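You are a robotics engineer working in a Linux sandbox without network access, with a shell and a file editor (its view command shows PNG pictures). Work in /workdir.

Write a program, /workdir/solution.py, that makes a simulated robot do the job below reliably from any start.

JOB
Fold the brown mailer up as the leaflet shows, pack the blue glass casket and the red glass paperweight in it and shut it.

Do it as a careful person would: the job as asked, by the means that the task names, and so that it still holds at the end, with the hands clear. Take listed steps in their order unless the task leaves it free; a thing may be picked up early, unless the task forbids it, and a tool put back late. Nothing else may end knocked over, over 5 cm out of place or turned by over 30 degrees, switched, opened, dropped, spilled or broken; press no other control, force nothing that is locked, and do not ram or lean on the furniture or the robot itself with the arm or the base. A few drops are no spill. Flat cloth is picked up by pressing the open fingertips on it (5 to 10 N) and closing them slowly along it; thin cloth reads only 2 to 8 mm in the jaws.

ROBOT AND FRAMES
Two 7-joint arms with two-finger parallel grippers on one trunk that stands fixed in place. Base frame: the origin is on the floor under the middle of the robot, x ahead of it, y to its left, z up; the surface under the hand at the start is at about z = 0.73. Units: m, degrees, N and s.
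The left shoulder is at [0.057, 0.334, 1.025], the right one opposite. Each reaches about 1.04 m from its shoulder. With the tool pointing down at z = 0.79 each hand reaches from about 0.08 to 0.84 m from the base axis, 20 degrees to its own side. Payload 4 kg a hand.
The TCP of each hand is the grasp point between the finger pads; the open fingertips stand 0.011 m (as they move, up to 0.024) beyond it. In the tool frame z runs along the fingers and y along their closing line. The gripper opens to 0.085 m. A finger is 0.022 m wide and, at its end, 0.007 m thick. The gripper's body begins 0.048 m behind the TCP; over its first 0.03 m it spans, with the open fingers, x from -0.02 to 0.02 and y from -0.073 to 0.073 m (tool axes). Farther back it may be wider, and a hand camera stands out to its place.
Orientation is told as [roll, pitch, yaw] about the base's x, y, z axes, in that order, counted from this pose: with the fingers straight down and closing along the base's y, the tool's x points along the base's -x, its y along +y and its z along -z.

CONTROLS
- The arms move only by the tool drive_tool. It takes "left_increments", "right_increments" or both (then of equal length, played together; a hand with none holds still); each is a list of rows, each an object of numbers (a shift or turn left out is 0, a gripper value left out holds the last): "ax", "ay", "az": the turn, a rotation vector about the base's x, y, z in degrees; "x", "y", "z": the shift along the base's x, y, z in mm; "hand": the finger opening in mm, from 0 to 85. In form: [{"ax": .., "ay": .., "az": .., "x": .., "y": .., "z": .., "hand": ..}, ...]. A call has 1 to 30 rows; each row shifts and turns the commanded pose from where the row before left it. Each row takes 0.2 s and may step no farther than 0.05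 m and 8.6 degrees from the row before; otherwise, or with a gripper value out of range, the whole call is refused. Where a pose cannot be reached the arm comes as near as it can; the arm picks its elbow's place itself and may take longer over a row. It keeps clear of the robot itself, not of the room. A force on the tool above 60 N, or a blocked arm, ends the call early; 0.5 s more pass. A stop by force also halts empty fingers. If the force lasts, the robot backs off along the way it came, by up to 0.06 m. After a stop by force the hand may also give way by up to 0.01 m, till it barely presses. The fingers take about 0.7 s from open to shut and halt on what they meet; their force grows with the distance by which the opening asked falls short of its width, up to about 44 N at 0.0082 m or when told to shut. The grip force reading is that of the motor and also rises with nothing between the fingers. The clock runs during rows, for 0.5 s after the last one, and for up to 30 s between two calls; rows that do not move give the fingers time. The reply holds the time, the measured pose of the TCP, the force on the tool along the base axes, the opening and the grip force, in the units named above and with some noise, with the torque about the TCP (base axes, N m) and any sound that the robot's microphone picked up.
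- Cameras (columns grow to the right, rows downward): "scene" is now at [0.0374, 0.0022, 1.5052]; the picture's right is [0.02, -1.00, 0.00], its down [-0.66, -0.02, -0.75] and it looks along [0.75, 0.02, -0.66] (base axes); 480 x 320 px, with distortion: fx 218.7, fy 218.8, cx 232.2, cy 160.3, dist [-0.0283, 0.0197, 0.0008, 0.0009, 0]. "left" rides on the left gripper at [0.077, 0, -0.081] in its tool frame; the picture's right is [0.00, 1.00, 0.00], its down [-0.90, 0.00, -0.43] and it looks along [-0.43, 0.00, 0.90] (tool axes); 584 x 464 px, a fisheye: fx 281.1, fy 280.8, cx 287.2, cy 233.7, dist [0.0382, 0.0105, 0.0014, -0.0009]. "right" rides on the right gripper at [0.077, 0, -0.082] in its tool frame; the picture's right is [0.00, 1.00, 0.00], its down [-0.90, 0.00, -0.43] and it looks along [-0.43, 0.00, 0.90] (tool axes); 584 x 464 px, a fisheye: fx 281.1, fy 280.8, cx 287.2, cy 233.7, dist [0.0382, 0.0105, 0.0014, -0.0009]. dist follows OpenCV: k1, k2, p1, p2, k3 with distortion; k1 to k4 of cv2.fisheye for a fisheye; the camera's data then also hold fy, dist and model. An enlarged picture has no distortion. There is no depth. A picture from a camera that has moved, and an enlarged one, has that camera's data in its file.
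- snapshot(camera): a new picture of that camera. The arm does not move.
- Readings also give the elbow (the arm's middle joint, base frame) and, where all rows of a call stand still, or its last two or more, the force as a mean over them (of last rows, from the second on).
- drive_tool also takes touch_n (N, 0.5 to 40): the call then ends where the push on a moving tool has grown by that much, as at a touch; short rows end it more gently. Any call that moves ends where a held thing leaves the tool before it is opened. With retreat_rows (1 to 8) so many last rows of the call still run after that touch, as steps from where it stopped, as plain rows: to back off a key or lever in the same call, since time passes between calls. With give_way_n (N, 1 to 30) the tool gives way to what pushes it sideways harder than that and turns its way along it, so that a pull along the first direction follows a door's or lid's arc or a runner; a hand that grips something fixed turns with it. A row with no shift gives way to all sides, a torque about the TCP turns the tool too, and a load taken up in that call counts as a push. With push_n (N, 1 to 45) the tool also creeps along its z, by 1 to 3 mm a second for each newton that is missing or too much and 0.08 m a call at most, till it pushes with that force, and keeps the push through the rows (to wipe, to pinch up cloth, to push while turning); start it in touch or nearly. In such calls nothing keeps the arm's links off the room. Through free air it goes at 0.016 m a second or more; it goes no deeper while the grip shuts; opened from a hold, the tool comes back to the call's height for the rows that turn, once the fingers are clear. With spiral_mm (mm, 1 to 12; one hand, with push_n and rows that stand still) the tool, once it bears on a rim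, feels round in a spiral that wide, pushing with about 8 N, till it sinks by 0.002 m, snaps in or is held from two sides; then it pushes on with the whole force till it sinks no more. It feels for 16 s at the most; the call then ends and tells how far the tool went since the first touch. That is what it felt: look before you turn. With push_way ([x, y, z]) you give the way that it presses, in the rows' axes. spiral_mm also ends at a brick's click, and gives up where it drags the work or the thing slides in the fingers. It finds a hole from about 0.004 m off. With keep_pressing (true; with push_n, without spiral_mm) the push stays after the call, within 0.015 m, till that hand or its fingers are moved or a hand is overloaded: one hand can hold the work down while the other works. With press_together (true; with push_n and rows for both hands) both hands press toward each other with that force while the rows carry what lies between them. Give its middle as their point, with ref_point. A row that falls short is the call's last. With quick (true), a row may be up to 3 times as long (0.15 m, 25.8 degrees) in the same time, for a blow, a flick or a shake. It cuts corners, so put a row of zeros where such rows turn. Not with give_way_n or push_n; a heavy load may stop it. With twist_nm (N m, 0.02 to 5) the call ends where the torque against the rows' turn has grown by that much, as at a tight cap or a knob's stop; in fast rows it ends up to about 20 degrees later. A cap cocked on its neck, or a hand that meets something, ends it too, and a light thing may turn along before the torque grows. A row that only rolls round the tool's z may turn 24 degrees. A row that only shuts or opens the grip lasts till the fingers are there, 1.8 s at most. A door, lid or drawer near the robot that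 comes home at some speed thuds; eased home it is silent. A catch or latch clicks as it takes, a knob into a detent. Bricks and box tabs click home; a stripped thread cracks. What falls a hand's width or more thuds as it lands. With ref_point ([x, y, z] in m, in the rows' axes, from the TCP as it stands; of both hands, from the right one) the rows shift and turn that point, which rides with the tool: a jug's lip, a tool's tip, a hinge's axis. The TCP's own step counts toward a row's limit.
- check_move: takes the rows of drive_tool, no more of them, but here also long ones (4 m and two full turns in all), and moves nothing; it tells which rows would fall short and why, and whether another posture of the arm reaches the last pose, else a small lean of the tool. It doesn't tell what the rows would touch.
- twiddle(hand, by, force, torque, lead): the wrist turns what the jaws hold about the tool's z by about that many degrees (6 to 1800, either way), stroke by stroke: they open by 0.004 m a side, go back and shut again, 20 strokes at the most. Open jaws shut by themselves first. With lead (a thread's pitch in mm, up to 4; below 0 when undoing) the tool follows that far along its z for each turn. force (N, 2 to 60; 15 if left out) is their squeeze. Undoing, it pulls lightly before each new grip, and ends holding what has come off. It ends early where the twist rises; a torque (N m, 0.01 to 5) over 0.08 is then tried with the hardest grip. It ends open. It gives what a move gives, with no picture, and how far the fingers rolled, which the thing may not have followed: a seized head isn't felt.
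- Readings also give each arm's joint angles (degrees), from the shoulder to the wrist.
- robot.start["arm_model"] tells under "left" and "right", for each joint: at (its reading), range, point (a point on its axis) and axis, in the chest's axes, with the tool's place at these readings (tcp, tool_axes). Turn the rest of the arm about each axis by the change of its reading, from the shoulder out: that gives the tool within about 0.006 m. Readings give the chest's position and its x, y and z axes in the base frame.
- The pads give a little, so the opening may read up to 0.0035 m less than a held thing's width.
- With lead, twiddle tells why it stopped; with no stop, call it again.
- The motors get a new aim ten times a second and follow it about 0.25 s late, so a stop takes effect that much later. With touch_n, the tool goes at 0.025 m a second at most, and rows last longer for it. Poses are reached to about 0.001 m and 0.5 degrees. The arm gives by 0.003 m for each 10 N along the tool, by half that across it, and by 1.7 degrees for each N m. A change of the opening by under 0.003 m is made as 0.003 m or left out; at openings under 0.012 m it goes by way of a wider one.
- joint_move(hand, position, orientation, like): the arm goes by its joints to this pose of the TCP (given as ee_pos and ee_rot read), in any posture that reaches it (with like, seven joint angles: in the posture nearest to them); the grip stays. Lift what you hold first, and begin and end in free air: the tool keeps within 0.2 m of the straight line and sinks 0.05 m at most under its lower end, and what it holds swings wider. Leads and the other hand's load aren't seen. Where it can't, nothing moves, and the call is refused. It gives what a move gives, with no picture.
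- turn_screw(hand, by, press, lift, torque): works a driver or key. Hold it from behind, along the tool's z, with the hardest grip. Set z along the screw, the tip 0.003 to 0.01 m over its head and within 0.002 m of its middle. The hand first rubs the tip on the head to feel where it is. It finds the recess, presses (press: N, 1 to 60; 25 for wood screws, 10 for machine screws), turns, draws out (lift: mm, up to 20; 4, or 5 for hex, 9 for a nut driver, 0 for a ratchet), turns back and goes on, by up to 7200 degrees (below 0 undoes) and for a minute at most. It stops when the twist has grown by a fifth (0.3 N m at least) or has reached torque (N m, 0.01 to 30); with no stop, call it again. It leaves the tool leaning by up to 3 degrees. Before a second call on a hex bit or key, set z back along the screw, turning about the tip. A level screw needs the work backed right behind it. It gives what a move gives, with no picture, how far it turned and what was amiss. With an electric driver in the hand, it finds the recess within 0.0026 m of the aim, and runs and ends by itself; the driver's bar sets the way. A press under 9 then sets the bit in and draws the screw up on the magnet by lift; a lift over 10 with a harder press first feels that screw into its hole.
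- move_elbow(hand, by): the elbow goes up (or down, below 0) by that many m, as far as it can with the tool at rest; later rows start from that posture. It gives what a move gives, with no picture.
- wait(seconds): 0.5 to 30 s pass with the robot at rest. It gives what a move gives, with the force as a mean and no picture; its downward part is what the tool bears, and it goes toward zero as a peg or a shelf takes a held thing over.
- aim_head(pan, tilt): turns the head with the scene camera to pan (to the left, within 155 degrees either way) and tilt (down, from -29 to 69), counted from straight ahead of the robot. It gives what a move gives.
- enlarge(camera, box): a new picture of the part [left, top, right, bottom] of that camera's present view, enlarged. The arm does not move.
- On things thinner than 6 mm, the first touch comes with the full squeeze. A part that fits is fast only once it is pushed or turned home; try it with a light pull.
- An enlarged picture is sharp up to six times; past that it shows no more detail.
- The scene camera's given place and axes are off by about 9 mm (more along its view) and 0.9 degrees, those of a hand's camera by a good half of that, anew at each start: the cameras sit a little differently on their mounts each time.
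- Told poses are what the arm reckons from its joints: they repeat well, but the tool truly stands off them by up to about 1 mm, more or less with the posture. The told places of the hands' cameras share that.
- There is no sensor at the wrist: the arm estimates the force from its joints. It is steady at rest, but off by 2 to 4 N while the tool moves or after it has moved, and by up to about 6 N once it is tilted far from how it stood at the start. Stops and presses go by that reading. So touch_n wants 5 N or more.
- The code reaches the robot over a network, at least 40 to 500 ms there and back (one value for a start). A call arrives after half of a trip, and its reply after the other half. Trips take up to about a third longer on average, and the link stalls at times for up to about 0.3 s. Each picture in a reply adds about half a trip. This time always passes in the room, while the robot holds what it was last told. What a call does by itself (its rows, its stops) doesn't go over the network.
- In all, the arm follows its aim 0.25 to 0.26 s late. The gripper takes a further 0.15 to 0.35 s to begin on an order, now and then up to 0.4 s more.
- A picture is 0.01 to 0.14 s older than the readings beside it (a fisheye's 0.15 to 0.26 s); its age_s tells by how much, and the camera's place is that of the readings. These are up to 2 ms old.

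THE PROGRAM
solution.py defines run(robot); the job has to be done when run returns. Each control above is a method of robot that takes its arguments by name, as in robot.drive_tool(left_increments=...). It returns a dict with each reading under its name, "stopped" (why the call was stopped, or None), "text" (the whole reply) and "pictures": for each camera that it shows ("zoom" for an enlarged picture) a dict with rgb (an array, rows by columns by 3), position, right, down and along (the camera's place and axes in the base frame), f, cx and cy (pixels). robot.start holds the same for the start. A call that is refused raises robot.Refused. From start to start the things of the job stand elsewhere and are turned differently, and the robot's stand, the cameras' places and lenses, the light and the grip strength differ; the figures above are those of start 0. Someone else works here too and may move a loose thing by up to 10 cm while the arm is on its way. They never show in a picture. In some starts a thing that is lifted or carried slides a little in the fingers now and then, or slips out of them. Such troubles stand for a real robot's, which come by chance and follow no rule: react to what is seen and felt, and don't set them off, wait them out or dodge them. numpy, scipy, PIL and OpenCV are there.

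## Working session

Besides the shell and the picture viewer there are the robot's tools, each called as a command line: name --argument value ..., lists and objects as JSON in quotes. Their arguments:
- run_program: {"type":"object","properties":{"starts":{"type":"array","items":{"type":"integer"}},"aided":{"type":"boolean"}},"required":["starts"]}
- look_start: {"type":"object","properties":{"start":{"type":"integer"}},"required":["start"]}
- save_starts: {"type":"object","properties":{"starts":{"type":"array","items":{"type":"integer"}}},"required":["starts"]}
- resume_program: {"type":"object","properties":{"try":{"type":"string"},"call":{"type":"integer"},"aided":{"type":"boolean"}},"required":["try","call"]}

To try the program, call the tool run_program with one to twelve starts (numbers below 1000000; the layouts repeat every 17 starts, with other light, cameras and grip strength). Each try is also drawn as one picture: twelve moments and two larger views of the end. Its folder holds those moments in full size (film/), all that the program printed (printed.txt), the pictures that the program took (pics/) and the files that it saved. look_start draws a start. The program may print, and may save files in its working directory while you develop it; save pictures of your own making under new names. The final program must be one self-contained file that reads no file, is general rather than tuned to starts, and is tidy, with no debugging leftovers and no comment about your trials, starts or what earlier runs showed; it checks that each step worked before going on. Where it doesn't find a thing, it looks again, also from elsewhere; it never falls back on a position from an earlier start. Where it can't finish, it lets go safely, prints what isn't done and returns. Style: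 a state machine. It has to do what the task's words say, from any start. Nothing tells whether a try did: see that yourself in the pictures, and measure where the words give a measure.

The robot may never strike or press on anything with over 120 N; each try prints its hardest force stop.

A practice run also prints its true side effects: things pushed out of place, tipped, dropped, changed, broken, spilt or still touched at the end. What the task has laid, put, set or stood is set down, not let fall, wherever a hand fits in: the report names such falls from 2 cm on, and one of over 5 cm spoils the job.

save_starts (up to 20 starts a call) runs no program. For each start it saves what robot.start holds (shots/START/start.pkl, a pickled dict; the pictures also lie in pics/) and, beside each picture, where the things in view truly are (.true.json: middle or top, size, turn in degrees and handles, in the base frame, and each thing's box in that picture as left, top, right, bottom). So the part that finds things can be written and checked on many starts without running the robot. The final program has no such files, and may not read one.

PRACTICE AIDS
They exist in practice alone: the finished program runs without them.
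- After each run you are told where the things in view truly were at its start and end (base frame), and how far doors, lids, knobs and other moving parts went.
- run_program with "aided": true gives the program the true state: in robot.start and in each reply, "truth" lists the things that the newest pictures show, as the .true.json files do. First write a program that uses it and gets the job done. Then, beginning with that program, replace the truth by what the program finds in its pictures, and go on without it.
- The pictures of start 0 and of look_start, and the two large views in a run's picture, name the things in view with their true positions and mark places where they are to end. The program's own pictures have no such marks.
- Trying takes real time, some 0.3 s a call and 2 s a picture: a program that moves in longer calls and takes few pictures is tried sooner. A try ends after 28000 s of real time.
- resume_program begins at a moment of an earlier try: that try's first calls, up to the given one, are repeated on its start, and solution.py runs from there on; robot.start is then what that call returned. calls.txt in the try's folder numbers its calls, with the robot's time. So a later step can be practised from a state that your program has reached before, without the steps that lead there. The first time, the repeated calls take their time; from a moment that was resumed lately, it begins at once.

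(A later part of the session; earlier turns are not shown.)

run_program --starts '[18,25,28,30,1,13,16,9,10,14]' --aided true

```text
start 18: the program ran to its end; ended at 466 s after 259 calls; force stops 0; side effects: none; picture: runs/059_start18/film.png
truly, at the start (base frame, m): brown mailer middle [0.595, 0.282, 0.731], turned -95.0 degrees; blue glass casket middle [0.717, -0.137, 0.752], turned 73.0 degrees; brown mailer inside top [0.599, 0.281, 0.733], turned -95.0 degrees; red glass paperweight middle [0.813, -0.178, 0.75], turned -29.0 degrees; brown mailer front wall middle [0.505, 0.29, 0.731], turned to 0.0 degrees (shut 90.0, open 0.0); brown mailer left front ear middle [0.517, 0.4, 0.731], turned to -0.0 degrees (shut 90.0, open 0.0); brown mailer right front ear middle [0.496, 0.18, 0.731], turned to -0.0 degrees (shut 90.0, open 0.0); brown mailer left outer wall middle [0.607, 0.404, 0.731], turned to -0.0 degrees (shut 90.0, open 0.0); brown mailer back wall middle [0.685, 0.273, 0.731], turned to -0.0 degrees (shut 90.0, open 0.0); brown mailer right outer wall middle [0.584, 0.16, 0.731], turned to -0.0 degrees (shut 90.0, open 0.0); brown mailer left wall top middle [0.61, 0.441, 0.731], turned to 0.0 degrees (shut 90.0, open 0.0); brown mailer left back ear middle [0.694, 0.383, 0.731], turned to 0.0 degrees (shut 90.0, open 0.0); brown mailer right wall top middle [0.58, 0.123, 0.731], turned to 0.0 degrees (shut 90.0, open 0.0); brown mailer right back ear middle [0.673, 0.164, 0.731], turned to 0.0 degrees (shut 90.0, open 0.0); brown mailer left inner wall middle [0.614, 0.477, 0.731], turned to 0.0 degrees (shut 90.0, open 0.0); brown mailer right inner wall middle [0.577, 0.086, 0.731], turned to 0.0 degrees (shut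 90.0, open 0.0)
truly, at the end (base frame, m): brown mailer middle [0.543, 0.214, 0.732], turned -87.0 degrees; blue glass casket middle [0.717, -0.137, 0.752], turned 73.0 degrees; brown mailer inside top [0.547, 0.214, 0.733], turned -87.0 degrees; red glass paperweight middle [0.813, -0.178, 0.75], turned -29.0 degrees; brown mailer left inner wall middle [0.531, 0.41, 0.732], turned to -0.0 degrees (shut 90.0, open 0.0); brown mailer left front ear middle [0.457, 0.319, 0.755], turned to 0.2 degrees (shut 90.0, open 0.0); brown mailer left wall top middle [0.533, 0.374, 0.732], turned to -0.1 degrees (shut 90.0, open 0.0); brown mailer left outer wall middle [0.536, 0.336, 0.732], turned to 0.1 degrees (shut 90.0, open 0.0); brown mailer left back ear middle [0.617, 0.329, 0.754], turned to 0.0 degrees (shut 90.0, open 0.0); brown mailer left lid wing middle [0.675, 0.32, 0.825], turned to 32.5 degrees (shut 90.0, open 0.0); brown mailer front wall middle [0.463, 0.21, 0.756], turned to 46.3 degrees (shut 90.0, open 0.0); blue glass wheel middle [0.701, -0.566, 0.748], turned 90.0 degrees
truly, parts that move: brown mailer front wall turns from 90 (shut) to 0 (open) degrees: 0 at the start, 0 to 87.3 on the way, 46.3 at the end; brown mailer left front ear turns from 90 (shut) to 0 (open) degrees: -0 at the start, -0 to 0.2 on the way, 0.2 at the end; brown mailer right front ear turns from 90 (shut) to 0 (open) degrees: -0 at the start, -0 to 0.2 on the way, 0.2 at the end; brown mailer left outer wall turns from 90 (shut) to 0 (open) degrees: -0 at the start, -0 to 0.3 on the way, 0.1 at the end; brown mailer back wall turns from 90 (shut) to 0 (open) degrees: -0 at the start, -0 to 92.9 on the way, 42.5 at the end; brown mailer right outer wall turns from 90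 (shut) to 0 (open) degrees: -0 at the start, -0 to 0.2 on the way, 0.1 at the end; brown mailer left wall top turns from 90 (shut) to 0 (open) degrees: 0 at the start, -0.1 to 0 on the way, -0.1 at the end; brown mailer left back ear turns from 90 (shut) to 0 (open) degrees: 0 at the start, 0 to 0.1 on the way, 0 at the end
Not done: set the back wall, flatten the wing, set the front

start 25: the program ran to its end; ended at 1365 s after 645 calls; force stops 0; side effects: none; picture: runs/059_start25/film.png
truly, at the start (base frame, m): brown mailer middle [0.593, 0.281, 0.731], turned -57.0 degrees; blue glass casket middle [0.686, -0.049, 0.752], turned 11.0 degrees; brown mailer inside top [0.597, 0.283, 0.733], turned -57.0 degrees; red glass paperweight middle [0.695, -0.154, 0.75], turned -91.0 degrees; brown mailer left wall top middle [0.506, 0.414, 0.731], turned to 0.0 degrees (shut 90.0, open 0.0); brown mailer left outer wall middle [0.526, 0.383, 0.731], turned to -0.0 degrees (shut 90.0, open 0.0); brown mailer left inner wall middle [0.486, 0.445, 0.731], turned to 0.0 degrees (shut 90.0, open 0.0); brown mailer left back ear middle [0.608, 0.422, 0.731], turned to 0.0 degrees (shut 90.0, open 0.0); brown mailer left front ear middle [0.459, 0.324, 0.731], turned to -0.0 degrees (shut 90.0, open 0.0); kaleidoscope barrel middle [0.649, -0.652, 0.795], turned -82.0 degrees; brown mailer left lid wing middle [0.687, 0.464, 0.731], turned to 0.0 degrees (shut 90.0, open 0.0); brown mailer back wall middle [0.669, 0.33, 0.731], turned to -0.0 degrees (shut 90.0, open 0.0); brown mailer front wall middle [0.518, 0.231, 0.731], turned to 0.0 degrees (shut 90.0, open 0.0); brown mailer lid middle [0.744, 0.379, 0.731], turned to -0.0 degrees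 (shut 90.0, open 0.0); blue glass wheel middle [0.651, -0.516, 0.748], turned 90.0 degrees; brown mailer right back ear middle [0.728, 0.237, 0.731], turned to 0.0 degrees (shut 90.0, open 0.0)
truly, at the end (base frame, m): brown mailer middle [0.494, 0.155, 0.731], turned -80.0 degrees; brown mailer left wall top middle [0.478, 0.239, 0.799], turned to 90.6 degrees (shut 90.0, open 0.0); brown mailer left outer wall middle [0.478, 0.242, 0.766], turned to 89.6 degrees (shut 90.0, open 0.0); brown mailer left front ear middle [0.447, 0.233, 0.764], turned to 89.5 degrees (shut 90.0, open 0.0); blue glass wheel middle [0.651, -0.516, 0.748], turned 90.0 degrees; brown mailer left lid wing middle [0.481, 0.231, 0.772], turned to 89.1 degrees (shut 90.0, open 0.0); brown mailer left inner wall middle [0.479, 0.235, 0.766], turned to 88.8 degrees (shut 90.0, open 0.0); kaleidoscope barrel middle [0.649, -0.652, 0.795], turned -82.0 degrees; brown mailer lid middle [0.494, 0.155, 0.797], turned to 91.3 degrees (shut 90.0, open 0.0)
truly, parts that move: brown mailer left wall top turns from 90 (shut) to 0 (open) degrees: 0 at the start, -0.3 to 98.5 on the way, 90.6 at the end; brown mailer left outer wall turns from 90 (shut) to 0 (open) degrees: -0 at the start, -0.1 to 90.4 on the way, 89.6 at the end; brown mailer left inner wall turns from 90 (shut) to 0 (open) degrees: 0 at the start, -0.1 to 108.7 on the way, 88.8 at the end; brown mailer left back ear turns from 90 (shut) to 0 (open) degrees: 0 at the start, -31.9 to 146.5 on the way, 89.5 at the end; brown mailer left front ear turns from 90 (shut) to 0 (open) degrees: -0 at the start, -36.2 to 150.1 on the way, 89.5 at the end; brown mailer left lid wing turns from 90 (shut) to 0 (open) degrees: 0 at the start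, -9.1 to 152.1 on the way, 89.1 at the end; brown mailer back wall turns from 90 (shut) to 0 (open) degrees: -0 at the start, -0 to 149.5 on the way, 91.1 at the end; brown mailer front wall turns from 90 (shut) to 0 (open) degrees: 0 at the start, -0.2 to 150.7 on the way, 89.3 at the end
The mailer is folded, packed and shut.

start 28: the program ran to its end; ended at 1449 s after 652 calls; force stops 0; side effects: none; picture: runs/059_start28/film.png
truly, at the start (base frame, m): brown mailer middle [0.403, 0.205, 0.731], turned -86.0 degrees; blue glass casket middle [0.549, -0.255, 0.752], turned -157.0 degrees; brown mailer inside top [0.407, 0.205, 0.733], turned -86.0 degrees; red glass paperweight middle [0.518, -0.155, 0.75], turned 101.0 degrees; order board middle [0.536, -0.212, 0.735], turned -163.0 degrees; brown mailer left back ear middle [0.484, 0.321, 0.731], turned to 0.0 degrees (shut 90.0, open 0.0); brown mailer back wall middle [0.493, 0.212, 0.731], turned to -0.0 degrees (shut 90.0, open 0.0); brown mailer left outer wall middle [0.394, 0.327, 0.731], turned to -0.0 degrees (shut 90.0, open 0.0); brown mailer right inner wall middle [0.418, 0.009, 0.731], turned to 0.0 degrees (shut 90.0, open 0.0); brown mailer left wall top middle [0.391, 0.364, 0.731], turned to 0.0 degrees (shut 90.0, open 0.0); brown mailer left lid wing middle [0.574, 0.32, 0.731], turned to 0.0 degrees (shut 90.0, open 0.0); brown mailer lid middle [0.582, 0.219, 0.731], turned to -0.0 degrees (shut 90.0, open 0.0); brown mailer left inner wall middle [0.388, 0.401, 0.731], turned to 0.0 degrees (shut 90.0, open 0.0); brown mailer right wall top middle [0.415, 0.045, 0.731], turned to 0.0 degrees (shut 90.0, open 0.0); brown mailer left front ear middle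 [0.306, 0.308, 0.731], turned to -0.0 degrees (shut 90.0, open 0.0); brown mailer front wall middle [0.313, 0.198, 0.731], turned to 0.0 degrees (shut 90.0, open 0.0)
truly, at the end (base frame, m): brown mailer middle [0.484, 0.125, 0.731], turned -84.0 degrees; blue glass wheel middle [0.501, -0.616, 0.748], turned 90.0 degrees; order board middle [0.536, -0.212, 0.735], turned -163.0 degrees; brown mailer left wall top middle [0.475, 0.21, 0.799], turned to 91.2 degrees (shut 90.0, open 0.0); brown mailer left outer wall middle [0.475, 0.213, 0.766], turned to 89.6 degrees (shut 90.0, open 0.0); brown mailer left front ear middle [0.443, 0.207, 0.764], turned to 89.5 degrees (shut 90.0, open 0.0); brown mailer left inner wall middle [0.475, 0.206, 0.766], turned to 88.2 degrees (shut 90.0, open 0.0); brown mailer left lid wing middle [0.477, 0.202, 0.772], turned to 89.1 degrees (shut 90.0, open 0.0); kaleidoscope barrel middle [0.499, -0.751, 0.795], turned -82.0 degrees; red glass wheel middle [0.645, -0.616, 0.748], turned 170.0 degrees; wheel board middle [0.573, -0.68, 0.741], turned -90.0 degrees
truly, parts that move: brown mailer left back ear turns from 90 (shut) to 0 (open) degrees: 0 at the start, -31.6 to 149.4 on the way, 89.5 at the end; brown mailer back wall turns from 90 (shut) to 0 (open) degrees: -0 at the start, -0 to 149.4 on the way, 91.1 at the end; brown mailer left outer wall turns from 90 (shut) to 0 (open) degrees: -0 at the start, -0 to 90.4 on the way, 89.6 at the end; brown mailer right inner wall turns from 90 (shut) to 0 (open) degrees: 0 at the start, 0 to 110.3 on the way, 90 at the end; brown mailer left wall top turns from 90 (shut) to 0 (open) degrees: 0 at the start, -0.1 to 98.8 on the way, 91.2 at the end; brown mailer left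 lid wing turns from 90 (shut) to 0 (open) degrees: 0 at the start, -10.3 to 151.6 on the way, 89.1 at the end; brown mailer lid turns from 90 (shut) to 0 (open) degrees: -0 at the start, -2.8 to 91.3 on the way, 91.3 at the end; brown mailer left inner wall turns from 90 (shut) to 0 (open) degrees: 0 at the start, -0.1 to 110.7 on the way, 88.2 at the end
The mailer is folded, packed and shut.

start 30: the program ran to its end; ended at 1435 s after 661 calls; force stops 0; side effects: none; picture: runs/059_start30/film.png
truly, at the start (base frame, m): brown mailer middle [0.621, 0.246, 0.731], turned -56.0 degrees; blue glass casket middle [0.663, -0.1, 0.752], turned 22.0 degrees; brown mailer inside top [0.625, 0.248, 0.733], turned -56.0 degrees; red glass paperweight middle [0.692, -0.201, 0.75], turned -80.0 degrees; brown mailer left front ear middle [0.486, 0.288, 0.731], turned to -0.0 degrees (shut 90.0, open 0.0); brown mailer left outer wall middle [0.553, 0.348, 0.731], turned to -0.0 degrees (shut 90.0, open 0.0); brown mailer front wall middle [0.547, 0.196, 0.731], turned to 0.0 degrees (shut 90.0, open 0.0); brown mailer left wall top middle [0.532, 0.379, 0.731], turned to 0.0 degrees (shut 90.0, open 0.0); brown mailer left inner wall middle [0.512, 0.409, 0.731], turned to 0.0 degrees (shut 90.0, open 0.0); brown mailer left back ear middle [0.634, 0.387, 0.731], turned to 0.0 degrees (shut 90.0, open 0.0); brown mailer back wall middle [0.697, 0.297, 0.731], turned to -0.0 degrees (shut 90.0, open 0.0); order board middle [0.675, -0.143, 0.735], turned 16.0 degrees; brown mailer right front ear middle [0.609, 0.105, 0.731], turned to -0.0 degrees (shut 90.0, open 0.0); brown mailer right outer wall middle [0.69, 0.145, 0.731], turned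 to -0.0 degrees (shut 90.0, open 0.0); brown mailer right back ear middle [0.757, 0.205, 0.731], turned to 0.0 degrees (shut 90.0, open 0.0); brown mailer left lid wing middle [0.713, 0.431, 0.731], turned to 0.0 degrees (shut 90.0, open 0.0)
truly, at the end (base frame, m): brown mailer middle [0.543, 0.145, 0.731], turned -86.0 degrees; brown mailer inside top [0.547, 0.145, 0.733], turned -86.0 degrees; brown mailer left wall top middle [0.538, 0.23, 0.799], turned to 91.5 degrees (shut 90.0, open 0.0); brown mailer left front ear middle [0.506, 0.228, 0.764], turned to 89.5 degrees (shut 90.0, open 0.0); brown mailer left outer wall middle [0.538, 0.233, 0.766], turned to 89.6 degrees (shut 90.0, open 0.0); brown mailer left inner wall middle [0.538, 0.226, 0.766], turned to 87.9 degrees (shut 90.0, open 0.0); brown mailer left lid wing middle [0.54, 0.222, 0.772], turned to 89.1 degrees (shut 90.0, open 0.0); blue glass wheel middle [0.701, -0.566, 0.748], turned 90.0 degrees
truly, parts that move: brown mailer left front ear turns from 90 (shut) to 0 (open) degrees: -0 at the start, -27.8 to 148.4 on the way, 89.5 at the end; brown mailer left outer wall turns from 90 (shut) to 0 (open) degrees: -0 at the start, -0 to 90.4 on the way, 89.6 at the end; brown mailer front wall turns from 90 (shut) to 0 (open) degrees: 0 at the start, -0.6 to 148.5 on the way, 89.3 at the end; brown mailer left wall top turns from 90 (shut) to 0 (open) degrees: 0 at the start, -0.2 to 99.4 on the way, 91.5 at the end; brown mailer left inner wall turns from 90 (shut) to 0 (open) degrees: 0 at the start, 0 to 110.9 on the way, 87.9 at the end; brown mailer left back ear turns from 90 (shut) to 0 (open) degrees: 0 at the start, -29.3 to 147.5 on the way, 89.5 at the end; brown mailer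 back wall turns from 90 (shut) to 0 (open) degrees: -0 at the start, -0.2 to 148.8 on the way, 91 at the end; brown mailer right front ear turns from 90 (shut) to 0 (open) degrees: -0 at the start, -27.8 to 148.1 on the way, 89.5 at the end
The mailer is folded, packed and shut.

start 1: the program ran to its end; ended at 1293 s after 654 calls; force stops 0; side effects: none; picture: runs/059_start1/film.png
truly, at the start (base frame, m): brown mailer middle [0.595, 0.282, 0.731], turned -95.0 degrees; blue glass casket middle [0.717, -0.137, 0.752], turned 73.0 degrees; brown mailer inside top [0.599, 0.281, 0.733], turned -95.0 degrees; red glass paperweight middle [0.813, -0.178, 0.75], turned -29.0 degrees; brown mailer left front ear middle [0.517, 0.4, 0.731], turned to -0.0 degrees (shut 90.0, open 0.0); brown mailer front wall middle [0.505, 0.29, 0.731], turned to 0.0 degrees (shut 90.0, open 0.0); brown mailer left outer wall middle [0.607, 0.404, 0.731], turned to -0.0 degrees (shut 90.0, open 0.0); brown mailer left wall top middle [0.61, 0.441, 0.731], turned to 0.0 degrees (shut 90.0, open 0.0); brown mailer left inner wall middle [0.614, 0.477, 0.731], turned to 0.0 degrees (shut 90.0, open 0.0); brown mailer left back ear middle [0.694, 0.383, 0.731], turned to 0.0 degrees (shut 90.0, open 0.0); brown mailer right front ear middle [0.496, 0.18, 0.731], turned to -0.0 degrees (shut 90.0, open 0.0); brown mailer back wall middle [0.685, 0.273, 0.731], turned to -0.0 degrees (shut 90.0, open 0.0); brown mailer right outer wall middle [0.584, 0.16, 0.731], turned to -0.0 degrees (shut 90.0, open 0.0); brown mailer right wall top middle [0.58, 0.123, 0.731], turned to 0.0 degrees (shut 90.0, open 0.0); brown mailer right back ear middle [0.673,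 0.164, 0.731], turned to 0.0 degrees (shut 90.0, open 0.0); brown mailer left lid wing middle [0.783, 0.367, 0.731], turned to 0.0 degrees (shut 90.0, open 0.0)
truly, at the end (base frame, m): brown mailer middle [0.537, 0.123, 0.731], turned -86.0 degrees; brown mailer left wall top middle [0.531, 0.208, 0.799], turned to 91.0 degrees (shut 90.0, open 0.0); brown mailer left front ear middle [0.499, 0.206, 0.764], turned to 89.5 degrees (shut 90.0, open 0.0); brown mailer left outer wall middle [0.531, 0.211, 0.766], turned to 89.6 degrees (shut 90.0, open 0.0); brown mailer left inner wall middle [0.531, 0.204, 0.766], turned to 88.4 degrees (shut 90.0, open 0.0); brown mailer left lid wing middle [0.533, 0.2, 0.772], turned to 89.1 degrees (shut 90.0, open 0.0); blue glass wheel middle [0.701, -0.566, 0.748], turned 90.0 degrees
truly, parts that move: brown mailer left front ear turns from 90 (shut) to 0 (open) degrees: -0 at the start, -28.9 to 147.7 on the way, 89.5 at the end; brown mailer front wall turns from 90 (shut) to 0 (open) degrees: 0 at the start, -0.2 to 149 on the way, 89.3 at the end; brown mailer left outer wall turns from 90 (shut) to 0 (open) degrees: -0 at the start, -0.1 to 90.4 on the way, 89.6 at the end; brown mailer left wall top turns from 90 (shut) to 0 (open) degrees: 0 at the start, -0.1 to 99.3 on the way, 91 at the end; brown mailer left inner wall turns from 90 (shut) to 0 (open) degrees: 0 at the start, 0 to 110.8 on the way, 88.4 at the end; brown mailer left back ear turns from 90 (shut) to 0 (open) degrees: 0 at the start, -28 to 145.7 on the way, 89.5 at the end; brown mailer right front ear turns from 90 (shut) to 0 (open) degrees: -0 at the start, -28.9 to 145.7 on the way, 89.5 at the end; brown mailer back wall turns from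 90 (shut) to 0 (open) degrees: -0 at the start, -0 to 148.5 on the way, 91.1 at the end
The mailer is folded, packed and shut.

start 13: the program ran to its end; ended at 1010 s after 462 calls; force stops 0; side effects: none; picture: runs/059_start13/film.png
truly, at the start (base frame, m): brown mailer middle [0.621, 0.246, 0.731], turned -56.0 degrees; blue glass casket middle [0.663, -0.1, 0.752], turned 22.0 degrees; brown mailer inside top [0.625, 0.248, 0.733], turned -56.0 degrees; red glass paperweight middle [0.692, -0.201, 0.75], turned -80.0 degrees; brown mailer left wall top middle [0.532, 0.379, 0.731], turned to 0.0 degrees (shut 90.0, open 0.0); brown mailer left outer wall middle [0.553, 0.348, 0.731], turned to -0.0 degrees (shut 90.0, open 0.0); brown mailer left inner wall middle [0.512, 0.409, 0.731], turned to 0.0 degrees (shut 90.0, open 0.0); brown mailer left front ear middle [0.486, 0.288, 0.731], turned to -0.0 degrees (shut 90.0, open 0.0); brown mailer left back ear middle [0.634, 0.387, 0.731], turned to 0.0 degrees (shut 90.0, open 0.0); order board middle [0.675, -0.143, 0.735], turned 16.0 degrees; brown mailer front wall middle [0.547, 0.196, 0.731], turned to 0.0 degrees (shut 90.0, open 0.0); brown mailer back wall middle [0.697, 0.297, 0.731], turned to -0.0 degrees (shut 90.0, open 0.0); brown mailer left lid wing middle [0.713, 0.431, 0.731], turned to 0.0 degrees (shut 90.0, open 0.0); brown mailer lid middle [0.77, 0.346, 0.731], turned to -0.0 degrees (shut 90.0, open 0.0); brown mailer right front ear middle [0.609, 0.105, 0.731], turned to -0.0 degrees (shut 90.0, open 0.0); brown mailer right outer wall middle [0.69, 0.145, 0.731], turned to -0.0 degrees (shut 90.0, open 0.0)
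truly, at the end (base frame, m): brown mailer middle [0.532, 0.213, 0.731], turned -82.0 degrees; blue glass casket middle [0.663, -0.1, 0.752], turned 22.0 degrees; brown mailer inside top [0.536, 0.214, 0.733], turned -82.0 degrees; red glass paperweight middle [0.692, -0.201, 0.75], turned -80.0 degrees; brown mailer left inner wall middle [0.506, 0.408, 0.732], turned to -0.1 degrees (shut 90.0, open 0.0); brown mailer left wall top middle [0.511, 0.371, 0.732], turned to 0.0 degrees (shut 90.0, open 0.0); brown mailer left front ear middle [0.477, 0.294, 0.771], turned to 84.7 degrees (shut 90.0, open 0.0); brown mailer left lid wing middle [0.629, 0.329, 0.841], turned to 1.3 degrees (shut 90.0, open 0.0); brown mailer left outer wall middle [0.516, 0.334, 0.732], turned to 0.0 degrees (shut 90.0, open 0.0); brown mailer left back ear middle [0.569, 0.306, 0.772], turned to 83.8 degrees (shut 90.0, open 0.0); brown mailer front wall middle [0.465, 0.204, 0.763], turned to 70.0 degrees (shut 90.0, open 0.0); brown mailer tuck flap middle [0.681, 0.233, 0.917], turned to 0.0 degrees (shut 90.0, open 0.0); brown mailer lid middle [0.643, 0.228, 0.841], turned to 0.7 degrees (shut 90.0, open 0.0); blue glass wheel middle [0.701, -0.566, 0.748], turned 90.0 degrees; brown mailer back wall middle [0.604, 0.223, 0.762], turned to 62.7 degrees (shut 90.0, open 0.0)
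truly, parts that move: brown mailer left wall top turns from 90 (shut) to 0 (open) degrees: 0 at the start, 0 to 0.1 on the way, 0 at the end; brown mailer left outer wall turns from 90 (shut) to 0 (open) degrees: -0 at the start, -0.1 to 0.3 on the way, 0 at the end; brown mailer left inner wall turns from 90 (shut) to 0 (open) degrees: 0 at the start, -0.1 to 0 on the way, -0.1 at the end; brown mailer left front ear turns from 90 (shut) to 0 (open) degrees: -0 at the start, -30.4 to 147.4 on the way, 84.7 at the end; brown mailer left back ear turns from 90 (shut) to 0 (open) degrees: 0 at the start, -27.8 to 147.2 on the way, 83.8 at the end; brown mailer front wall turns from 90 (shut) to 0 (open) degrees: 0 at the start, -1.2 to 149.3 on the way, 70 at the end; brown mailer back wall turns from 90 (shut) to 0 (open) degrees: -0 at the start, -0.2 to 148.3 on the way, 62.7 at the end; brown mailer left lid wing turns from 90 (shut) to 0 (open) degrees: 0 at the start, -10.6 to 66.4 on the way, 1.3 at the end
Not done: crease the right side, roll the right side in, lif

start 16: the program ran to its end; ended at 958 s after 482 calls; force stops 0; side effects: none; picture: runs/059_start16/film.png
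truly, at the start (base frame, m): brown mailer middle [0.631, 0.063, 0.731], turned 38.0 degrees; blue glass casket middle [0.618, -0.272, 0.752], turned -128.0 degrees; brown mailer inside top [0.628, 0.066, 0.733], turned 38.0 degrees; red glass paperweight middle [0.543, -0.198, 0.75], turned 130.0 degrees; brown mailer lid middle [0.522, 0.206, 0.731], turned to -0.0 degrees (shut 90.0, open 0.0); brown mailer back wall middle [0.576, 0.135, 0.731], turned to -0.0 degrees (shut 90.0, open 0.0); brown mailer left lid wing middle [0.441, 0.143, 0.731], turned to 0.0 degrees (shut 90.0, open 0.0); brown mailer left back ear middle [0.489, 0.067, 0.731], turned to 0.0 degrees (shut 90.0, open 0.0); brown mailer tuck flap middle [0.47, 0.273, 0.731], turned to -0.0 degrees (shut 90.0, open 0.0); order board middle [0.586, -0.24, 0.735], turned -134.0 degrees; brown mailer right lid wing middle [0.603, 0.268, 0.731], turned to 0.0 degrees (shut 90.0, open 0.0); brown mailer right back ear middle [0.664, 0.201, 0.731], turned to 0.0 degrees (shut 90.0, open 0.0); brown mailer left outer wall middle [0.534, -0.011, 0.731], turned to -0.0 degrees (shut 90.0, open 0.0); brown mailer left wall top middle [0.504, -0.034, 0.731], turned to 0.0 degrees (shut 90.0, open 0.0); brown mailer right outer wall middle [0.728, 0.138, 0.731], turned to -0.0 degrees (shut 90.0, open 0.0); brown mailer left inner wall middle [0.475, -0.056, 0.731], turned to 0.0 degrees (shut 90.0, open 0.0)
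truly, at the end (base frame, m): brown mailer middle [0.479, 0.208, 0.731], turned -85.0 degrees; blue glass casket middle [0.618, -0.272, 0.752], turned -128.0 degrees; brown mailer inside top [0.483, 0.209, 0.733], turned -85.0 degrees; red glass paperweight middle [0.543, -0.198, 0.75], turned 130.0 degrees; brown mailer left inner wall middle [0.463, 0.404, 0.732], turned to -0.1 degrees (shut 90.0, open 0.0); brown mailer left wall top middle [0.466, 0.368, 0.732], turned to 0.0 degrees (shut 90.0, open 0.0); brown mailer left lid wing middle [0.581, 0.32, 0.842], turned to 1.4 degrees (shut 90.0, open 0.0); brown mailer left front ear middle [0.428, 0.292, 0.771], turned to 82.6 degrees (shut 90.0, open 0.0); brown mailer left outer wall middle [0.469, 0.33, 0.732], turned to 0.0 degrees (shut 90.0, open 0.0); brown mailer left back ear middle [0.521, 0.3, 0.772], turned to 84.2 degrees (shut 90.0, open 0.0); order board middle [0.586, -0.24, 0.735], turned -134.0 degrees; brown mailer tuck flap middle [0.628, 0.221, 0.918], turned to 0.1 degrees (shut 90.0, open 0.0); brown mailer lid middle [0.591, 0.218, 0.841], turned to 0.6 degrees (shut 90.0, open 0.0); brown mailer front wall middle [0.412, 0.203, 0.763], turned to 70.2 degrees (shut 90.0, open 0.0); brown mailer back wall middle [0.551, 0.214, 0.762], turned to 63.0 degrees (shut 90.0, open 0.0)
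truly, parts that move: brown mailer lid turns from 90 (shut) to 0 (open) degrees: -0 at the start, -0 to 5.2 on the way, 0.6 at the end; brown mailer back wall turns from 90 (shut) to 0 (open) degrees: -0 at the start, -0 to 148.5 on the way, 63 at the end; brown mailer left lid wing turns from 90 (shut) to 0 (open) degrees: 0 at the start, -10 to 63.7 on the way, 1.4 at the end; brown mailer left back ear turns from 90 (shut) to 0 (open) degrees: 0 at the start, -28.1 to 147 on the way, 84.2 at the end; brown mailer tuck flap turns from 90 (shut) to 0 (open) degrees: -0 at the start, -0 to 0.1 on the way, 0.1 at the end; brown mailer right lid wing turns from 90 (shut) to 0 (open) degrees: 0 at the start, 0 to 15.4 on the way, 3.4 at the end; brown mailer right back ear turns from 90 (shut) to 0 (open) degrees: 0 at the start, -28.1 to 146 on the way, 84.6 at the end; brown mailer left outer wall turns from 90 (shut) to 0 (open) degrees: -0 at the start, -0 to 0.5 on the way, 0 at the end
Not done: crease the right side, roll the right side in, lif

start 9: the program ran to its end; ended at 1315 s after 662 calls; force stops 0; side effects: none; picture: runs/059_start9/film.png
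truly, at the start (base frame, m): brown mailer middle [0.509, 0.243, 0.731], turned -107.0 degrees; blue glass casket middle [0.517, -0.1, 0.752], turned 105.0 degrees; brown mailer inside top [0.512, 0.242, 0.733], turned -107.0 degrees; red glass paperweight middle [0.621, -0.083, 0.75], turned 3.0 degrees; brown mailer left outer wall middle [0.544, 0.36, 0.731], turned to -0.0 degrees (shut 90.0, open 0.0); brown mailer left front ear middle [0.455, 0.374, 0.731], turned to -0.0 degrees (shut 90.0, open 0.0); brown mailer front wall middle [0.422, 0.269, 0.731], turned to 0.0 degrees (shut 90.0, open 0.0); brown mailer left wall top middle [0.554, 0.396, 0.731], turned to 0.0 degrees (shut 90.0, open 0.0); brown mailer left back ear middle [0.625, 0.323, 0.731], turned to 0.0 degrees (shut 90.0, open 0.0); brown mailer back wall middle [0.596, 0.217, 0.731], turned to -0.0 degrees (shut 90.0, open 0.0); brown mailer left inner wall middle [0.565, 0.431, 0.731], turned to 0.0 degrees (shut 90.0, open 0.0); order board middle [0.561, -0.092, 0.735], turned 99.0 degrees; brown mailer right front ear middle [0.392, 0.163, 0.731], turned to -0.0 degrees (shut 90.0, open 0.0); brown mailer right outer wall middle [0.474, 0.125, 0.731], turned to -0.0 degrees (shut 90.0, open 0.0); brown mailer left lid wing middle [0.71, 0.29, 0.731], turned to 0.0 degrees (shut 90.0, open 0.0); brown mailer right back ear middle [0.563, 0.112, 0.731], turned to 0.0 degrees (shut 90.0, open 0.0)
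truly, at the end (base frame, m): brown mailer middle [0.477, 0.176, 0.731], turned -85.0 degrees; brown mailer inside top [0.481, 0.176, 0.733], turned -85.0 degrees; brown mailer left wall top middle [0.469, 0.261, 0.799], turned to 91.6 degrees (shut 90.0, open 0.0); brown mailer left outer wall middle [0.469, 0.264, 0.766], turned to 89.6 degrees (shut 90.0, open 0.0); brown mailer left front ear middle [0.438, 0.258, 0.764], turned to 89.5 degrees (shut 90.0, open 0.0); brown mailer left lid wing middle [0.472, 0.253, 0.772], turned to 89.1 degrees (shut 90.0, open 0.0); brown mailer left inner wall middle [0.47, 0.257, 0.766], turned to 87.8 degrees (shut 90.0, open 0.0); blue glass wheel middle [0.601, -0.566, 0.748], turned 90.0 degrees; kaleidoscope barrel middle [0.599, -0.701, 0.795], turned -82.0 degrees; brown mailer lid middle [0.477, 0.176, 0.797], turned to 91.4 degrees (shut 90.0, open 0.0); brown mailer front wall middle [0.42, 0.171, 0.765], turned to 89.3 degrees (shut 90.0, open 0.0); brown mailer tuck flap middle [0.423, 0.171, 0.764], turned to 88.2 degrees (shut 90.0, open 0.0); order board middle [0.561, -0.092, 0.735], turned 99.0 degrees; brown mailer back wall middle [0.533, 0.181, 0.766], turned to 91.0 degrees (shut 90.0, open 0.0)
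truly, parts that move: brown mailer left outer wall turns from 90 (shut) to 0 (open) degrees: -0 at the start, -0 to 90.4 on the way, 89.6 at the end; brown mailer left front ear turns from 90 (shut) to 0 (open) degrees: -0 at the start, -33.1 to 147.2 on the way, 89.5 at the end; brown mailer front wall turns from 90 (shut) to 0 (open) degrees: 0 at the start, 0 to 150 on the way, 89.3 at the end; brown mailer left wall top turns from 90 (shut) to 0 (open) degrees: 0 at the start, -0.2 to 98.1 on the way, 91.6 at the end; brown mailer left back ear turns from 90 (shut) to 0 (open) degrees: 0 at the start, -28.5 to 147.2 on the way, 89.6 at the end; brown mailer back wall turns from 90 (shut) to 0 (open) degrees: -0 at the start, -0 to 148.6 on the way, 91 at the end; brown mailer left inner wall turns from 90 (shut) to 0 (open) degrees: 0 at the start, -0.1 to 110.5 on the way, 87.8 at the end; brown mailer right front ear turns from 90 (shut) to 0 (open) degrees: -0 at the start, -33.1 to 150.5 on the way, 89.5 at the end
The mailer is folded, packed and shut.

start 10: the program ran to its end; ended at 1543 s after 683 calls; force stops 0; side effects: none; picture: runs/059_start10/film.png
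truly, at the start (base frame, m): brown mailer middle [0.472, 0.171, 0.731], turned -88.0 degrees; blue glass casket middle [0.527, -0.222, 0.752], turned 30.0 degrees; brown mailer inside top [0.476, 0.171, 0.733], turned -88.0 degrees; red glass paperweight middle [0.57, -0.318, 0.75], turned -72.0 degrees; brown mailer back wall middle [0.563, 0.175, 0.731], turned to -0.0 degrees (shut 90.0, open 0.0); brown mailer right back ear middle [0.566, 0.065, 0.731], turned to 0.0 degrees (shut 90.0, open 0.0); brown mailer right outer wall middle [0.477, 0.049, 0.731], turned to -0.0 degrees (shut 90.0, open 0.0); brown mailer lid middle [0.651, 0.178, 0.731], turned to -0.0 degrees (shut 90.0, open 0.0); brown mailer left back ear middle [0.556, 0.285, 0.731], turned to 0.0 degrees (shut 90.0, open 0.0); brown mailer front wall middle [0.382, 0.167, 0.731], turned to 0.0 degrees (shut 90.0, open 0.0); brown mailer left outer wall middle [0.467, 0.293, 0.731], turned to -0.0 degrees (shut 90.0, open 0.0); brown mailer right wall top middle [0.479, 0.011, 0.731], turned to 0.0 degrees (shut 90.0, open 0.0); brown mailer right lid wing middle [0.655, 0.076, 0.731], turned to 0.0 degrees (shut 90.0, open 0.0); brown mailer right front ear middle [0.387, 0.057, 0.731], turned to -0.0 degrees (shut 90.0, open 0.0); brown mailer left lid wing middle [0.647, 0.281, 0.731], turned to 0.0 degrees (shut 90.0, open 0.0); brown mailer left wall top middle [0.465, 0.331, 0.731], turned to 0.0 degrees (shut 90.0, open 0.0)
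truly, at the end (base frame, m): brown mailer middle [0.48, 0.126, 0.731], turned -75.0 degrees; order board middle [0.546, -0.263, 0.735], turned 24.0 degrees; brown mailer left wall top middle [0.458, 0.208, 0.799], turned to 90.8 degrees (shut 90.0, open 0.0); brown mailer left outer wall middle [0.457, 0.211, 0.766], turned to 89.6 degrees (shut 90.0, open 0.0); brown mailer left lid wing middle [0.461, 0.201, 0.772], turned to 89.1 degrees (shut 90.0, open 0.0); brown mailer left inner wall middle [0.459, 0.204, 0.766], turned to 88.6 degrees (shut 90.0, open 0.0); brown mailer left front ear middle [0.427, 0.2, 0.764], turned to 89.5 degrees (shut 90.0, open 0.0); blue glass wheel middle [0.551, -0.716, 0.748], turned 90.0 degrees
truly, parts that move: brown mailer back wall turns from 90 (shut) to 0 (open) degrees: -0 at the start, -0 to 151.5 on the way, 91.1 at the end; brown mailer right back ear turns from 90 (shut) to 0 (open) degrees: 0 at the start, -39.6 to 144.4 on the way, 89.5 at the end; brown mailer right outer wall turns from 90 (shut) to 0 (open) degrees: -0 at the start, -0.1 to 91.9 on the way, 89.6 at the end; brown mailer lid turns from 90 (shut) to 0 (open) degrees: -0 at the start, -3.4 to 91.3 on the way, 91.3 at the end; brown mailer left back ear turns from 90 (shut) to 0 (open) degrees: 0 at the start, -39.6 to 145.7 on the way, 89.5 at the end; brown mailer front wall turns from 90 (shut) to 0 (open) degrees: 0 at the start, 0 to 149.3 on the way, 89.3 at the end; brown mailer left outer wall turns from 90 (shut) to 0 (open) degrees: -0 at the start, -0 to 90.4 on the way, 89.6 at the end; brown mailer right wall top turns from 90 (shut) to 0 (open) degrees: 0 at the start, -0.9 to 93.6 on the way, 88.4 at the end
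The mailer is folded, packed and shut.

start 14: the program ran to its end; ended at 1330 s after 670 calls; force stops 0; side effects: none; picture: runs/059_start14/film.png
truly, at the start (base frame, m): brown mailer middle [0.399, 0.079, 0.731], turned -58.0 degrees; blue glass casket middle [0.539, -0.22, 0.752], turned -71.0 degrees; brown mailer inside top [0.403, 0.081, 0.733], turned -58.0 degrees; red glass paperweight middle [0.437, -0.245, 0.75], turned -173.0 degrees; brown mailer lid middle [0.551, 0.175, 0.731], turned to -0.0 degrees (shut 90.0, open 0.0); brown mailer back wall middle [0.476, 0.127, 0.731], turned to -0.0 degrees (shut 90.0, open 0.0); brown mailer left lid wing middle [0.496, 0.261, 0.731], turned to 0.0 degrees (shut 90.0, open 0.0); brown mailer left back ear middle [0.415, 0.219, 0.731], turned to 0.0 degrees (shut 90.0, open 0.0); brown mailer tuck flap middle [0.623, 0.22, 0.731], turned to -0.0 degrees (shut 90.0, open 0.0); brown mailer right lid wing middle [0.605, 0.088, 0.731], turned to 0.0 degrees (shut 90.0, open 0.0); brown mailer right back ear middle [0.533, 0.033, 0.731], turned to 0.0 degrees (shut 90.0, open 0.0); order board middle [0.495, -0.231, 0.735], turned -77.0 degrees; brown mailer left outer wall middle [0.333, 0.182, 0.731], turned to -0.0 degrees (shut 90.0, open 0.0); brown mailer left wall top middle [0.313, 0.213, 0.731], turned to -0.0 degrees (shut 90.0, open 0.0); brown mailer right outer wall middle [0.465, -0.025, 0.731], turned to -0.0 degrees (shut 90.0, open 0.0); brown mailer left inner wall middle [0.294, 0.244, 0.731], turned to 0.0 degrees (shut 90.0, open 0.0)
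truly, at the end (base frame, m): brown mailer middle [0.482, 0.134, 0.731], turned -80.0 degrees; order board middle [0.495, -0.231, 0.735], turned -77.0 degrees; brown mailer left wall top middle [0.467, 0.218, 0.799], turned to 91.5 degrees (shut 90.0, open 0.0); brown mailer left outer wall middle [0.467, 0.221, 0.766], turned to 89.6 degrees (shut 90.0, open 0.0); brown mailer left front ear middle [0.436, 0.212, 0.764], turned to 89.5 degrees (shut 90.0, open 0.0); brown mailer left lid wing middle [0.47, 0.21, 0.772], turned to 89.1 degrees (shut 90.0, open 0.0); brown mailer left inner wall middle [0.468, 0.214, 0.766], turned to 87.9 degrees (shut 90.0, open 0.0); blue glass wheel middle [0.501, -0.716, 0.748], turned 90.0 degrees
truly, parts that move: brown mailer lid turns from 90 (shut) to 0 (open) degrees: -0 at the start, -2.4 to 91.4 on the way, 91.4 at the end; brown mailer back wall turns from 90 (shut) to 0 (open) degrees: -0 at the start, -0 to 149.9 on the way, 91 at the end; brown mailer left lid wing turns from 90 (shut) to 0 (open) degrees: 0 at the start, -9.4 to 150.3 on the way, 89.1 at the end; brown mailer left back ear turns from 90 (shut) to 0 (open) degrees: 0 at the start, -33.4 to 144 on the way, 89.5 at the end; brown mailer tuck flap turns from 90 (shut) to 0 (open) degrees: -0 at the start, -0 to 114.7 on the way, 88.2 at the end; brown mailer right lid wing turns from 90 (shut) to 0 (open) degrees: 0 at the start, 0 to 150.1 on the way, 89.1 at the end; brown mailer right back ear turns from 90 (shut) to 0 (open) degrees: 0 at the start, -33.4 to 145.9 on the way, 89.5 at the end; brown mailer left outer wall turns from 90 (shut) to 0 (open) degrees: -0 at the start, -0 to 90.4 on the way, 89.6 at the end
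The mailer is folded, packed and shut.
```

```bash
cd /workdir; python3 tmp/sum.py 059
```

```text
059_start1 | last shut the lid call 617 try 1 | err p90 [1.4 2.1 0.7] max [2.5 2.7 1. ] qmin 0.68 | The mailer is folded, packed and s
059_start9 | last shut the lid call 623 try 1 | err p90 [1.7 1.1 0.7] max [4.4 1.8 1. ] qmin 0.73 | The mailer is folded, packed and s
059_start10 | last shut the lid call 645 try 1 | err p90 [2.2 2.2 1.5] max [2.8 3.4 2. ] qmin 0.73 | The mailer is folded, packed and s
   c104 raise the front wall check_front_up ('the front wall stayed down')
059_start13 | last crease the right side call 435 try | err p90 [1.7 1.5 1.8] max [3.2 1.7 2.1] qmin 0.56 | Not done: crease the right side, r
   c357 crease the right side check_crease ("the side wall's top is not creased")
   c379 crease the right side check_crease ("the side wall's top is not creased")
   c407 crease the right side check_crease ("the side wall's top is not creased")
   c435 crease the right side check_crease ("the side wall's top is not creased")
059_start14 | last shut the lid call 632 try 1 | err p90 [1.5 1.1 0.6] max [2.1 1.6 0.7] qmin 0.76 | The mailer is folded, packed and s
   c31 lay the blank square check_square ('the blank does not yet lie square')
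059_start16 | last crease the right side call 454 try | err p90 [5.3 2.7 0.9] max [17.6  4.2  1.5] qmin 0.48 | Not done: crease the right side, r
   c29 lay the blank square check_square ('the blank does not yet lie square')
   c42 lay the blank square check_square ('the blank does not yet lie square')
   c376 crease the right side check_crease ("the side wall's top is not creased")
   SEE 42 crease_top:1438 at [490.1 215.1 -87.1] moved [ 9.9  0.3 -1.4] err [12.1  3.1 -1.1] n=283 q=0.78 feR=77/84 tR=31/48
   c397 crease the right side check_crease ("the side wall's top is not creased")
   SEE 44 hold:1096 at [480.6 214.4 -85.4] moved [-14.7  -1.8   2.1] err [2.6 3.4 0.6] n=247 q=0.60 feR=77/86 tR=33/48
   SEE 45 crease_top:1438 at [496.6 214.9 -86.9] moved [16.   0.5 -1.5] err [17.6  3.9 -0.9] n=253 q=0.70 feR=77/86 tR=33/48
   SEE 46 check_crease:1451 at [480.  211.1 -85.6] moved [-16.6  -3.9   1.2] err [ 1.   0.1 -0.6] n=164 q=0.77 ba=87/63 fr=88/70 feR=
059_start18 | last set the back wall call 233 try 4 | err p90 [3.4 0.9 1.1] max [3.5 1.1 1.2] qmin 0.81 | Not done: set the back wall, flatt
   c159 set the back wall set_back ('a pose is out of reach')
   c159 set the back wall check_back_set ('the back wall does not stand')
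   c184 set the back wall set_back ('a pose is out of reach')
   c184 set the back wall check_back_set ('the back wall does not stand')
   c208 set the back wall set_back ('a pose is out of reach')
   c208 set the back wall check_back_set ('the back wall does not stand')
   c233 set the back wall set_back ('a pose is out of reach')
   c233 set the back wall check_back_set ('the back wall does not stand')
059_start25 | last shut the lid call 608 try 1 | err p90 [1.4 1.7 0.8] max [2.9 2.  1.4] qmin 0.74 | The mailer is folded, packed and s
059_start28 | last shut the lid call 613 try 1 | err p90 [1.4 2.5 0.9] max [3.2 4.1 1.6] qmin 0.76 | The mailer is folded, packed and s
   c31 lay the blank square check_square ('the blank does not yet lie square')
059_start30 | last shut the lid call 622 try 1 | err p90 [3.5 1.1 0.5] max [9.7 2.5 0.9] qmin 0.7 | The mailer is folded, packed and s
   SEE 36 check_crease:1451 at [549.7 207.  -86.7] moved [11.7  1.  -0. ] err [9.7 0.  0.3] n=225 q=0.73 oR=53/52 tR=55/47
   SEE 39 check_side_home:1516 at [536.9 205.8 -86.8] moved [-12.7  -0.9   0.2] err [-2.1 -0.2  0.2] n=371 q=0.85 oR=90/90
```

```bash
cd /workdir; for s in 13 16; do awk '/STATE lift the right side/{p=1} p' runs/059_start$s/log.txt | cut -c1-200 | head -42; done
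```

```text
STATE lift the right side call 334 try 1
  hold:1096 719 l[-12 -11 135] F[1 -1 1] w0 e2 q0/-33/50/-84 
SEE 32 hold:1096 at [532.1 214.4 -84.8] moved [ 0.8  0.8 -0.1] err [-0.9 -0.6 -1.8] n=306 q=0.96 
  hold:1097 723 l[0 -4 11] F[0 -2 2] w0 e0 q-4/-41/34/-72 
  hold:1100 725 l[0 -5 6] F[-2 -7 27] w0 e5 q-5/-42/33/-71 
  hold:1100 727 l[0 -5 6] F[-3 -2 27] w0 e0 q-5/-42/32/-70 
  pry:1142 732 r[250 0 132] F[-1 0 0] w0 e1 q13/-1/73/-116 
SEE 33 pry:1142 at [531.7 214.2 -84.7] moved [-0.4 -0.2  0.1] err [-1.3 -0.8 -1.7] n=410 q=0.87 
  pry:1143 737 r[250 1 2] F[1 1 7] w0 e2 q13/-2/58/-117 
  pry:1144 740 r[229 1 42] F[10 -2 5] w0 e8 q14/-2/65/-119 iR=21 tR=14
  pry:1146 742 r[248 0 0] F[1 1 0] w0 e1 q6/-7/49/-110 iR=5 tR=-0
  pry:1147 745 r[218 2 38] F[5 0 2] w0 e3 q7/-6/55/-113 iR=35 tR=14
  lift_side:1425 750 r[40 3 94] F[2 0 2] w0 e1 q0/-17/42/-112 ba=78 beR=90 feR=90 iR=47 oR=90 tR=23
  lift_side:1426 754 
  lift_side:1428 758 r[197 2 131] F[0 0 -1] w0 e1 q1/-12/52/-106 beR=76 feR=86 iR=24 oR=49 tR=10
SEE 34 check_side_up:1432 at [531.7 213.7 -84.6] moved [-0.  -0.6  0. ] err [-1.3 -1.3 -1.6] n=274 q=0.71 ba=87/78 oR=50/49 tR=11/10
STATE crease the right side call 357 try 1
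  hold:1100 763 l[0 -4 6] F[-4 1 26] w0 e0 q-6/-42/31/-70 
  crease_top:1438 766 r[161 -1 74] F[3 1 1] w0 e2 q-45/-42/27/-45 
  crease_top:1438 768 ELBOW r[161 -1 74] F[4 -1 1] w0 e1 q-14/-75/49/-24 
SEE 35 crease_top:1438 at [531.6 213.4 -84.6] moved [-0.1 -0.2  0. ] err [-1.4 -1.6 -1.6] n=271 q=0.70 ba=87/78
  crease_top:1439 775 r[89 0 77] F[4 1 0] w0 e1 q-15/-78/40/-30 ba=75 beR=89 feR=89 oR=89
  crease_top:1442 780 r[82 2 74] F[5 -10 32] w0 e26 q38/-25/69/-119 beR=105 fr=85 feR=129 iR=32 oR=93 tR=66
  crease_top:1444 785 iR=29 tR=68
  crease_top:1446 788 r[121 0 147] F[1 1 0] w0 e1 q38/-23/71/-114 beR=76 feR=86 iR=24 oR=52 tR=38
SEE 36 check_crease:1451 at [531.7 213.5 -84.4] moved [0.  0.1 0.2] err [-1.3 -1.5 -1.4] n=260 q=0.80 ba=87/76 oR=53/52 tR=31/38
FAIL crease the right side check_crease Setback("the side wall's top is not creased")
PRINT crease the right side: the side wall's top is not creased
  withdraw:1186 793 r[115 -12 226] F[2 1 -1] w0 e0 q39/-21/82/-117 
  withdraw:1186 794 r[115 -12 260] F[0 1 0] w0 e0 q39/-20/88/-117 
  withdraw:1186 801 JM r[596 -210 246] F[1 2 0] w0 e521 q9/-1/64/13 
  let_go:1168 804 l[1 -4 27] F[1 -1 1] w0 e15 q-3/-41/35/-73 
  withdraw:1186 805 l[-35 -5 99] F[0 0 1] w0 e1 q0/-36/47/-77 
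  withdraw:1186 807 l[-34 -5 261] F[1 -1 1] w0 e1 q4/-28/70/-92 
  withdraw:1186 813 JM l[-338 -99 246] F[0 -2 1] w0 e308 q-21/6/67/25 
STATE crease the right side call 379 try 2
  hold:1096 819 l[-11 -11 136] F[0 -2 1] w0 e2 q-14/-24/46/-92 
SEE 37 hold:1096 at [531.  213.5 -84.3] moved [-0.7  0.   0.1] err [-1.  -1.5 -1.3] n=315 q=0.70 ba=87/76 tR=31/38
  hold:1097 825 l[1 -5 11] F[0 -1 1] w0 e1 q-16/-26/29/-86 
  hold:1100 827 l[1 -4 6] F[-2 -8 25] w0 e5 q-16/-26/28/-85 
  hold:1100 829 l[1 -4 6] F[-3 -1 25] w0 e0 q-17/-26/27/-85 
  crease_top:1438 834 r[162 -2 73] F[3 2 1] w0 e1 q-12/-76/50/-24 
STATE lift the right side call 355 try 1
  hold:1096 696 l[-7 -11 134] F[3 1 1] w0 e4 q14/-41/51/-74 
SEE 36 hold:1096 at [478.7 214.  -86.5] moved [ 0.3  0.1 -0. ] err [ 0.7  1.  -0.5] n=245 q=0.97 feR=77/84
  hold:1097 700 l[0 -4 12] F[3 1 1] w0 e1 q6/-57/35/-54 
  hold:1100 702 l[1 -4 6] F[0 -4 26] w0 e5 q5/-58/34/-52 
  hold:1100 704 l[1 -4 6] F[-3 -1 26] w0 e0 q5/-59/34/-52 
  pry:1142 708 r[249 1 133] F[1 0 0] w0 e2 q9/2/67/-124 
SEE 37 pry:1142 at [479.7 214.1 -86.1] moved [1.  0.1 0.4] err [ 1.7  1.1 -0.1] n=218 q=0.98 feR=77/84
  pry:1143 711 r[250 0 1] F[0 0 5] w0 e2 q9/0/51/-124 
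  pry:1144 714 r[228 1 42] F[11 -1 5] w0 e8 q9/1/59/-126 iR=22 tR=14
  pry:1146 715 r[248 1 0] F[0 0 0] w0 e1 q3/-3/42/-117 iR=5 tR=-1
  pry:1147 718 r[218 1 38] F[4 1 1] w0 e2 q3/-3/48/-119 iR=35 tR=15
  lift_side:1425 724 r[40 3 94] F[0 -1 0] w0 e1 q-4/-11/35/-120 ba=85 beR=90 fr=86 feR=90 iR=44 oR=90 tR=25
  lift_side:1426 727 
  lift_side:1428 730 r[197 1 131] F[-2 1 0] w0 e1 q-3/-9/45/-113 beR=84 feR=84 iR=23 oR=49 tR=11
SEE 38 check_side_up:1432 at [483.6 213.6 -86.3] moved [ 3.9 -0.5 -0.2] err [ 5.6  0.6 -0.3] n=133 q=0.84 feR=77/84 oR=49/49 tR=11/11
STATE crease the right side call 376 try 1
  hold:1100 733 l[1 -9 6] F[-4 0 25] w0 e1 q5/-59/33/-52 
  crease_top:1438 736 r[162 -1 74] F[-2 0 -1] w0 e1 q-57/-29/11/-52 
  crease_top:1438 739 ELBOW r[162 -2 73] F[-3 1 -2] w0 e1 q-11/-88/48/-11 
SEE 39 crease_top:1438 at [483.3 213.5 -86.4] moved [-0.3 -0.1 -0.1] err [ 5.3  0.5 -0.4] n=141 q=0.82 feR=77/84
  crease_top:1439 743 r[90 0 75] F[-1 0 -1] w0 e1 q-13/-92/39/-17 beR=90 feR=90 oR=90
  crease_top:1442 749 r[82 2 71] F[2 -9 30] w0 e23 q41/-27/65/-121 beR=118 fr=85 feR=123 iR=10 oR=92 tR=83
  crease_top:1444 753 feR=119
  crease_top:1446 755 r[121 0 147] F[-1 0 0] w0 e1 q42/-24/68/-117 ba=83 beR=84 feR=84 iR=22 oR=52 tR=48
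SEE 40 check_crease:1451 at [489.  215.5 -87.2] moved [ 5.7  2.  -0.9] err [10.   3.5 -1.2] n=245 q=0.81 feR=77/84 oR=51/52 tR=31/48
FAIL crease the right side check_crease Setback("the side wall's top is not creased")
PRINT crease the right side: the side wall's top is not creased
  withdraw:1186 760 r[117 -15 227] F[-1 1 0] w0 e1 q43/-21/78/-119 
  withdraw:1186 760 r[117 -15 260] F[0 0 -1] w0 e1 q43/-20/84/-120 
  withdraw:1186 768 JM r[610 -139 245] F[-1 1 0] w0 e509 q11/-1/64/14 
  let_go:1168 769 l[1 -14 29] F[1 2 0] w0 e12 q7/-55/37/-56 
  withdraw:1186 771 l[-33 -16 101] F[3 2 1] w0 e1 q14/-45/48/-64 
  withdraw:1186 772 l[-32 -16 260] F[1 -1 0] w0 e1 q18/-32/70/-85 
  withdraw:1186 778 JM l[-328 -73 246] F[2 0 0] w0 e291 q-21/6/67/25 
STATE crease the right side call 397 try 2
  hold:1096 783 l[-10 -12 135] F[2 1 1] w0 e1 q-16/-24/44/-88 
SEE 41 hold:1096 at [480.2 214.7 -85.7] moved [-8.8 -0.7  1.5] err [2.2 2.7 0.3] n=280 q=0.66 feR=77/84 tR=31/48
  hold:1097 787 l[0 -5 11] F[2 0 0] w0 e1 q-20/-28/23/-81 
  hold:1100 789 l[0 -4 6] F[1 -4 27] w0 e5 q-20/-28/22/-80 
  hold:1100 791 l[0 -4 6] F[-5 -1 26] w0 e0 q-20/-28/21/-80 
  crease_top:1438 795 r[162 -2 74] F[-2 1 -1] w0 e0 q-12/-87/48/-12 
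```

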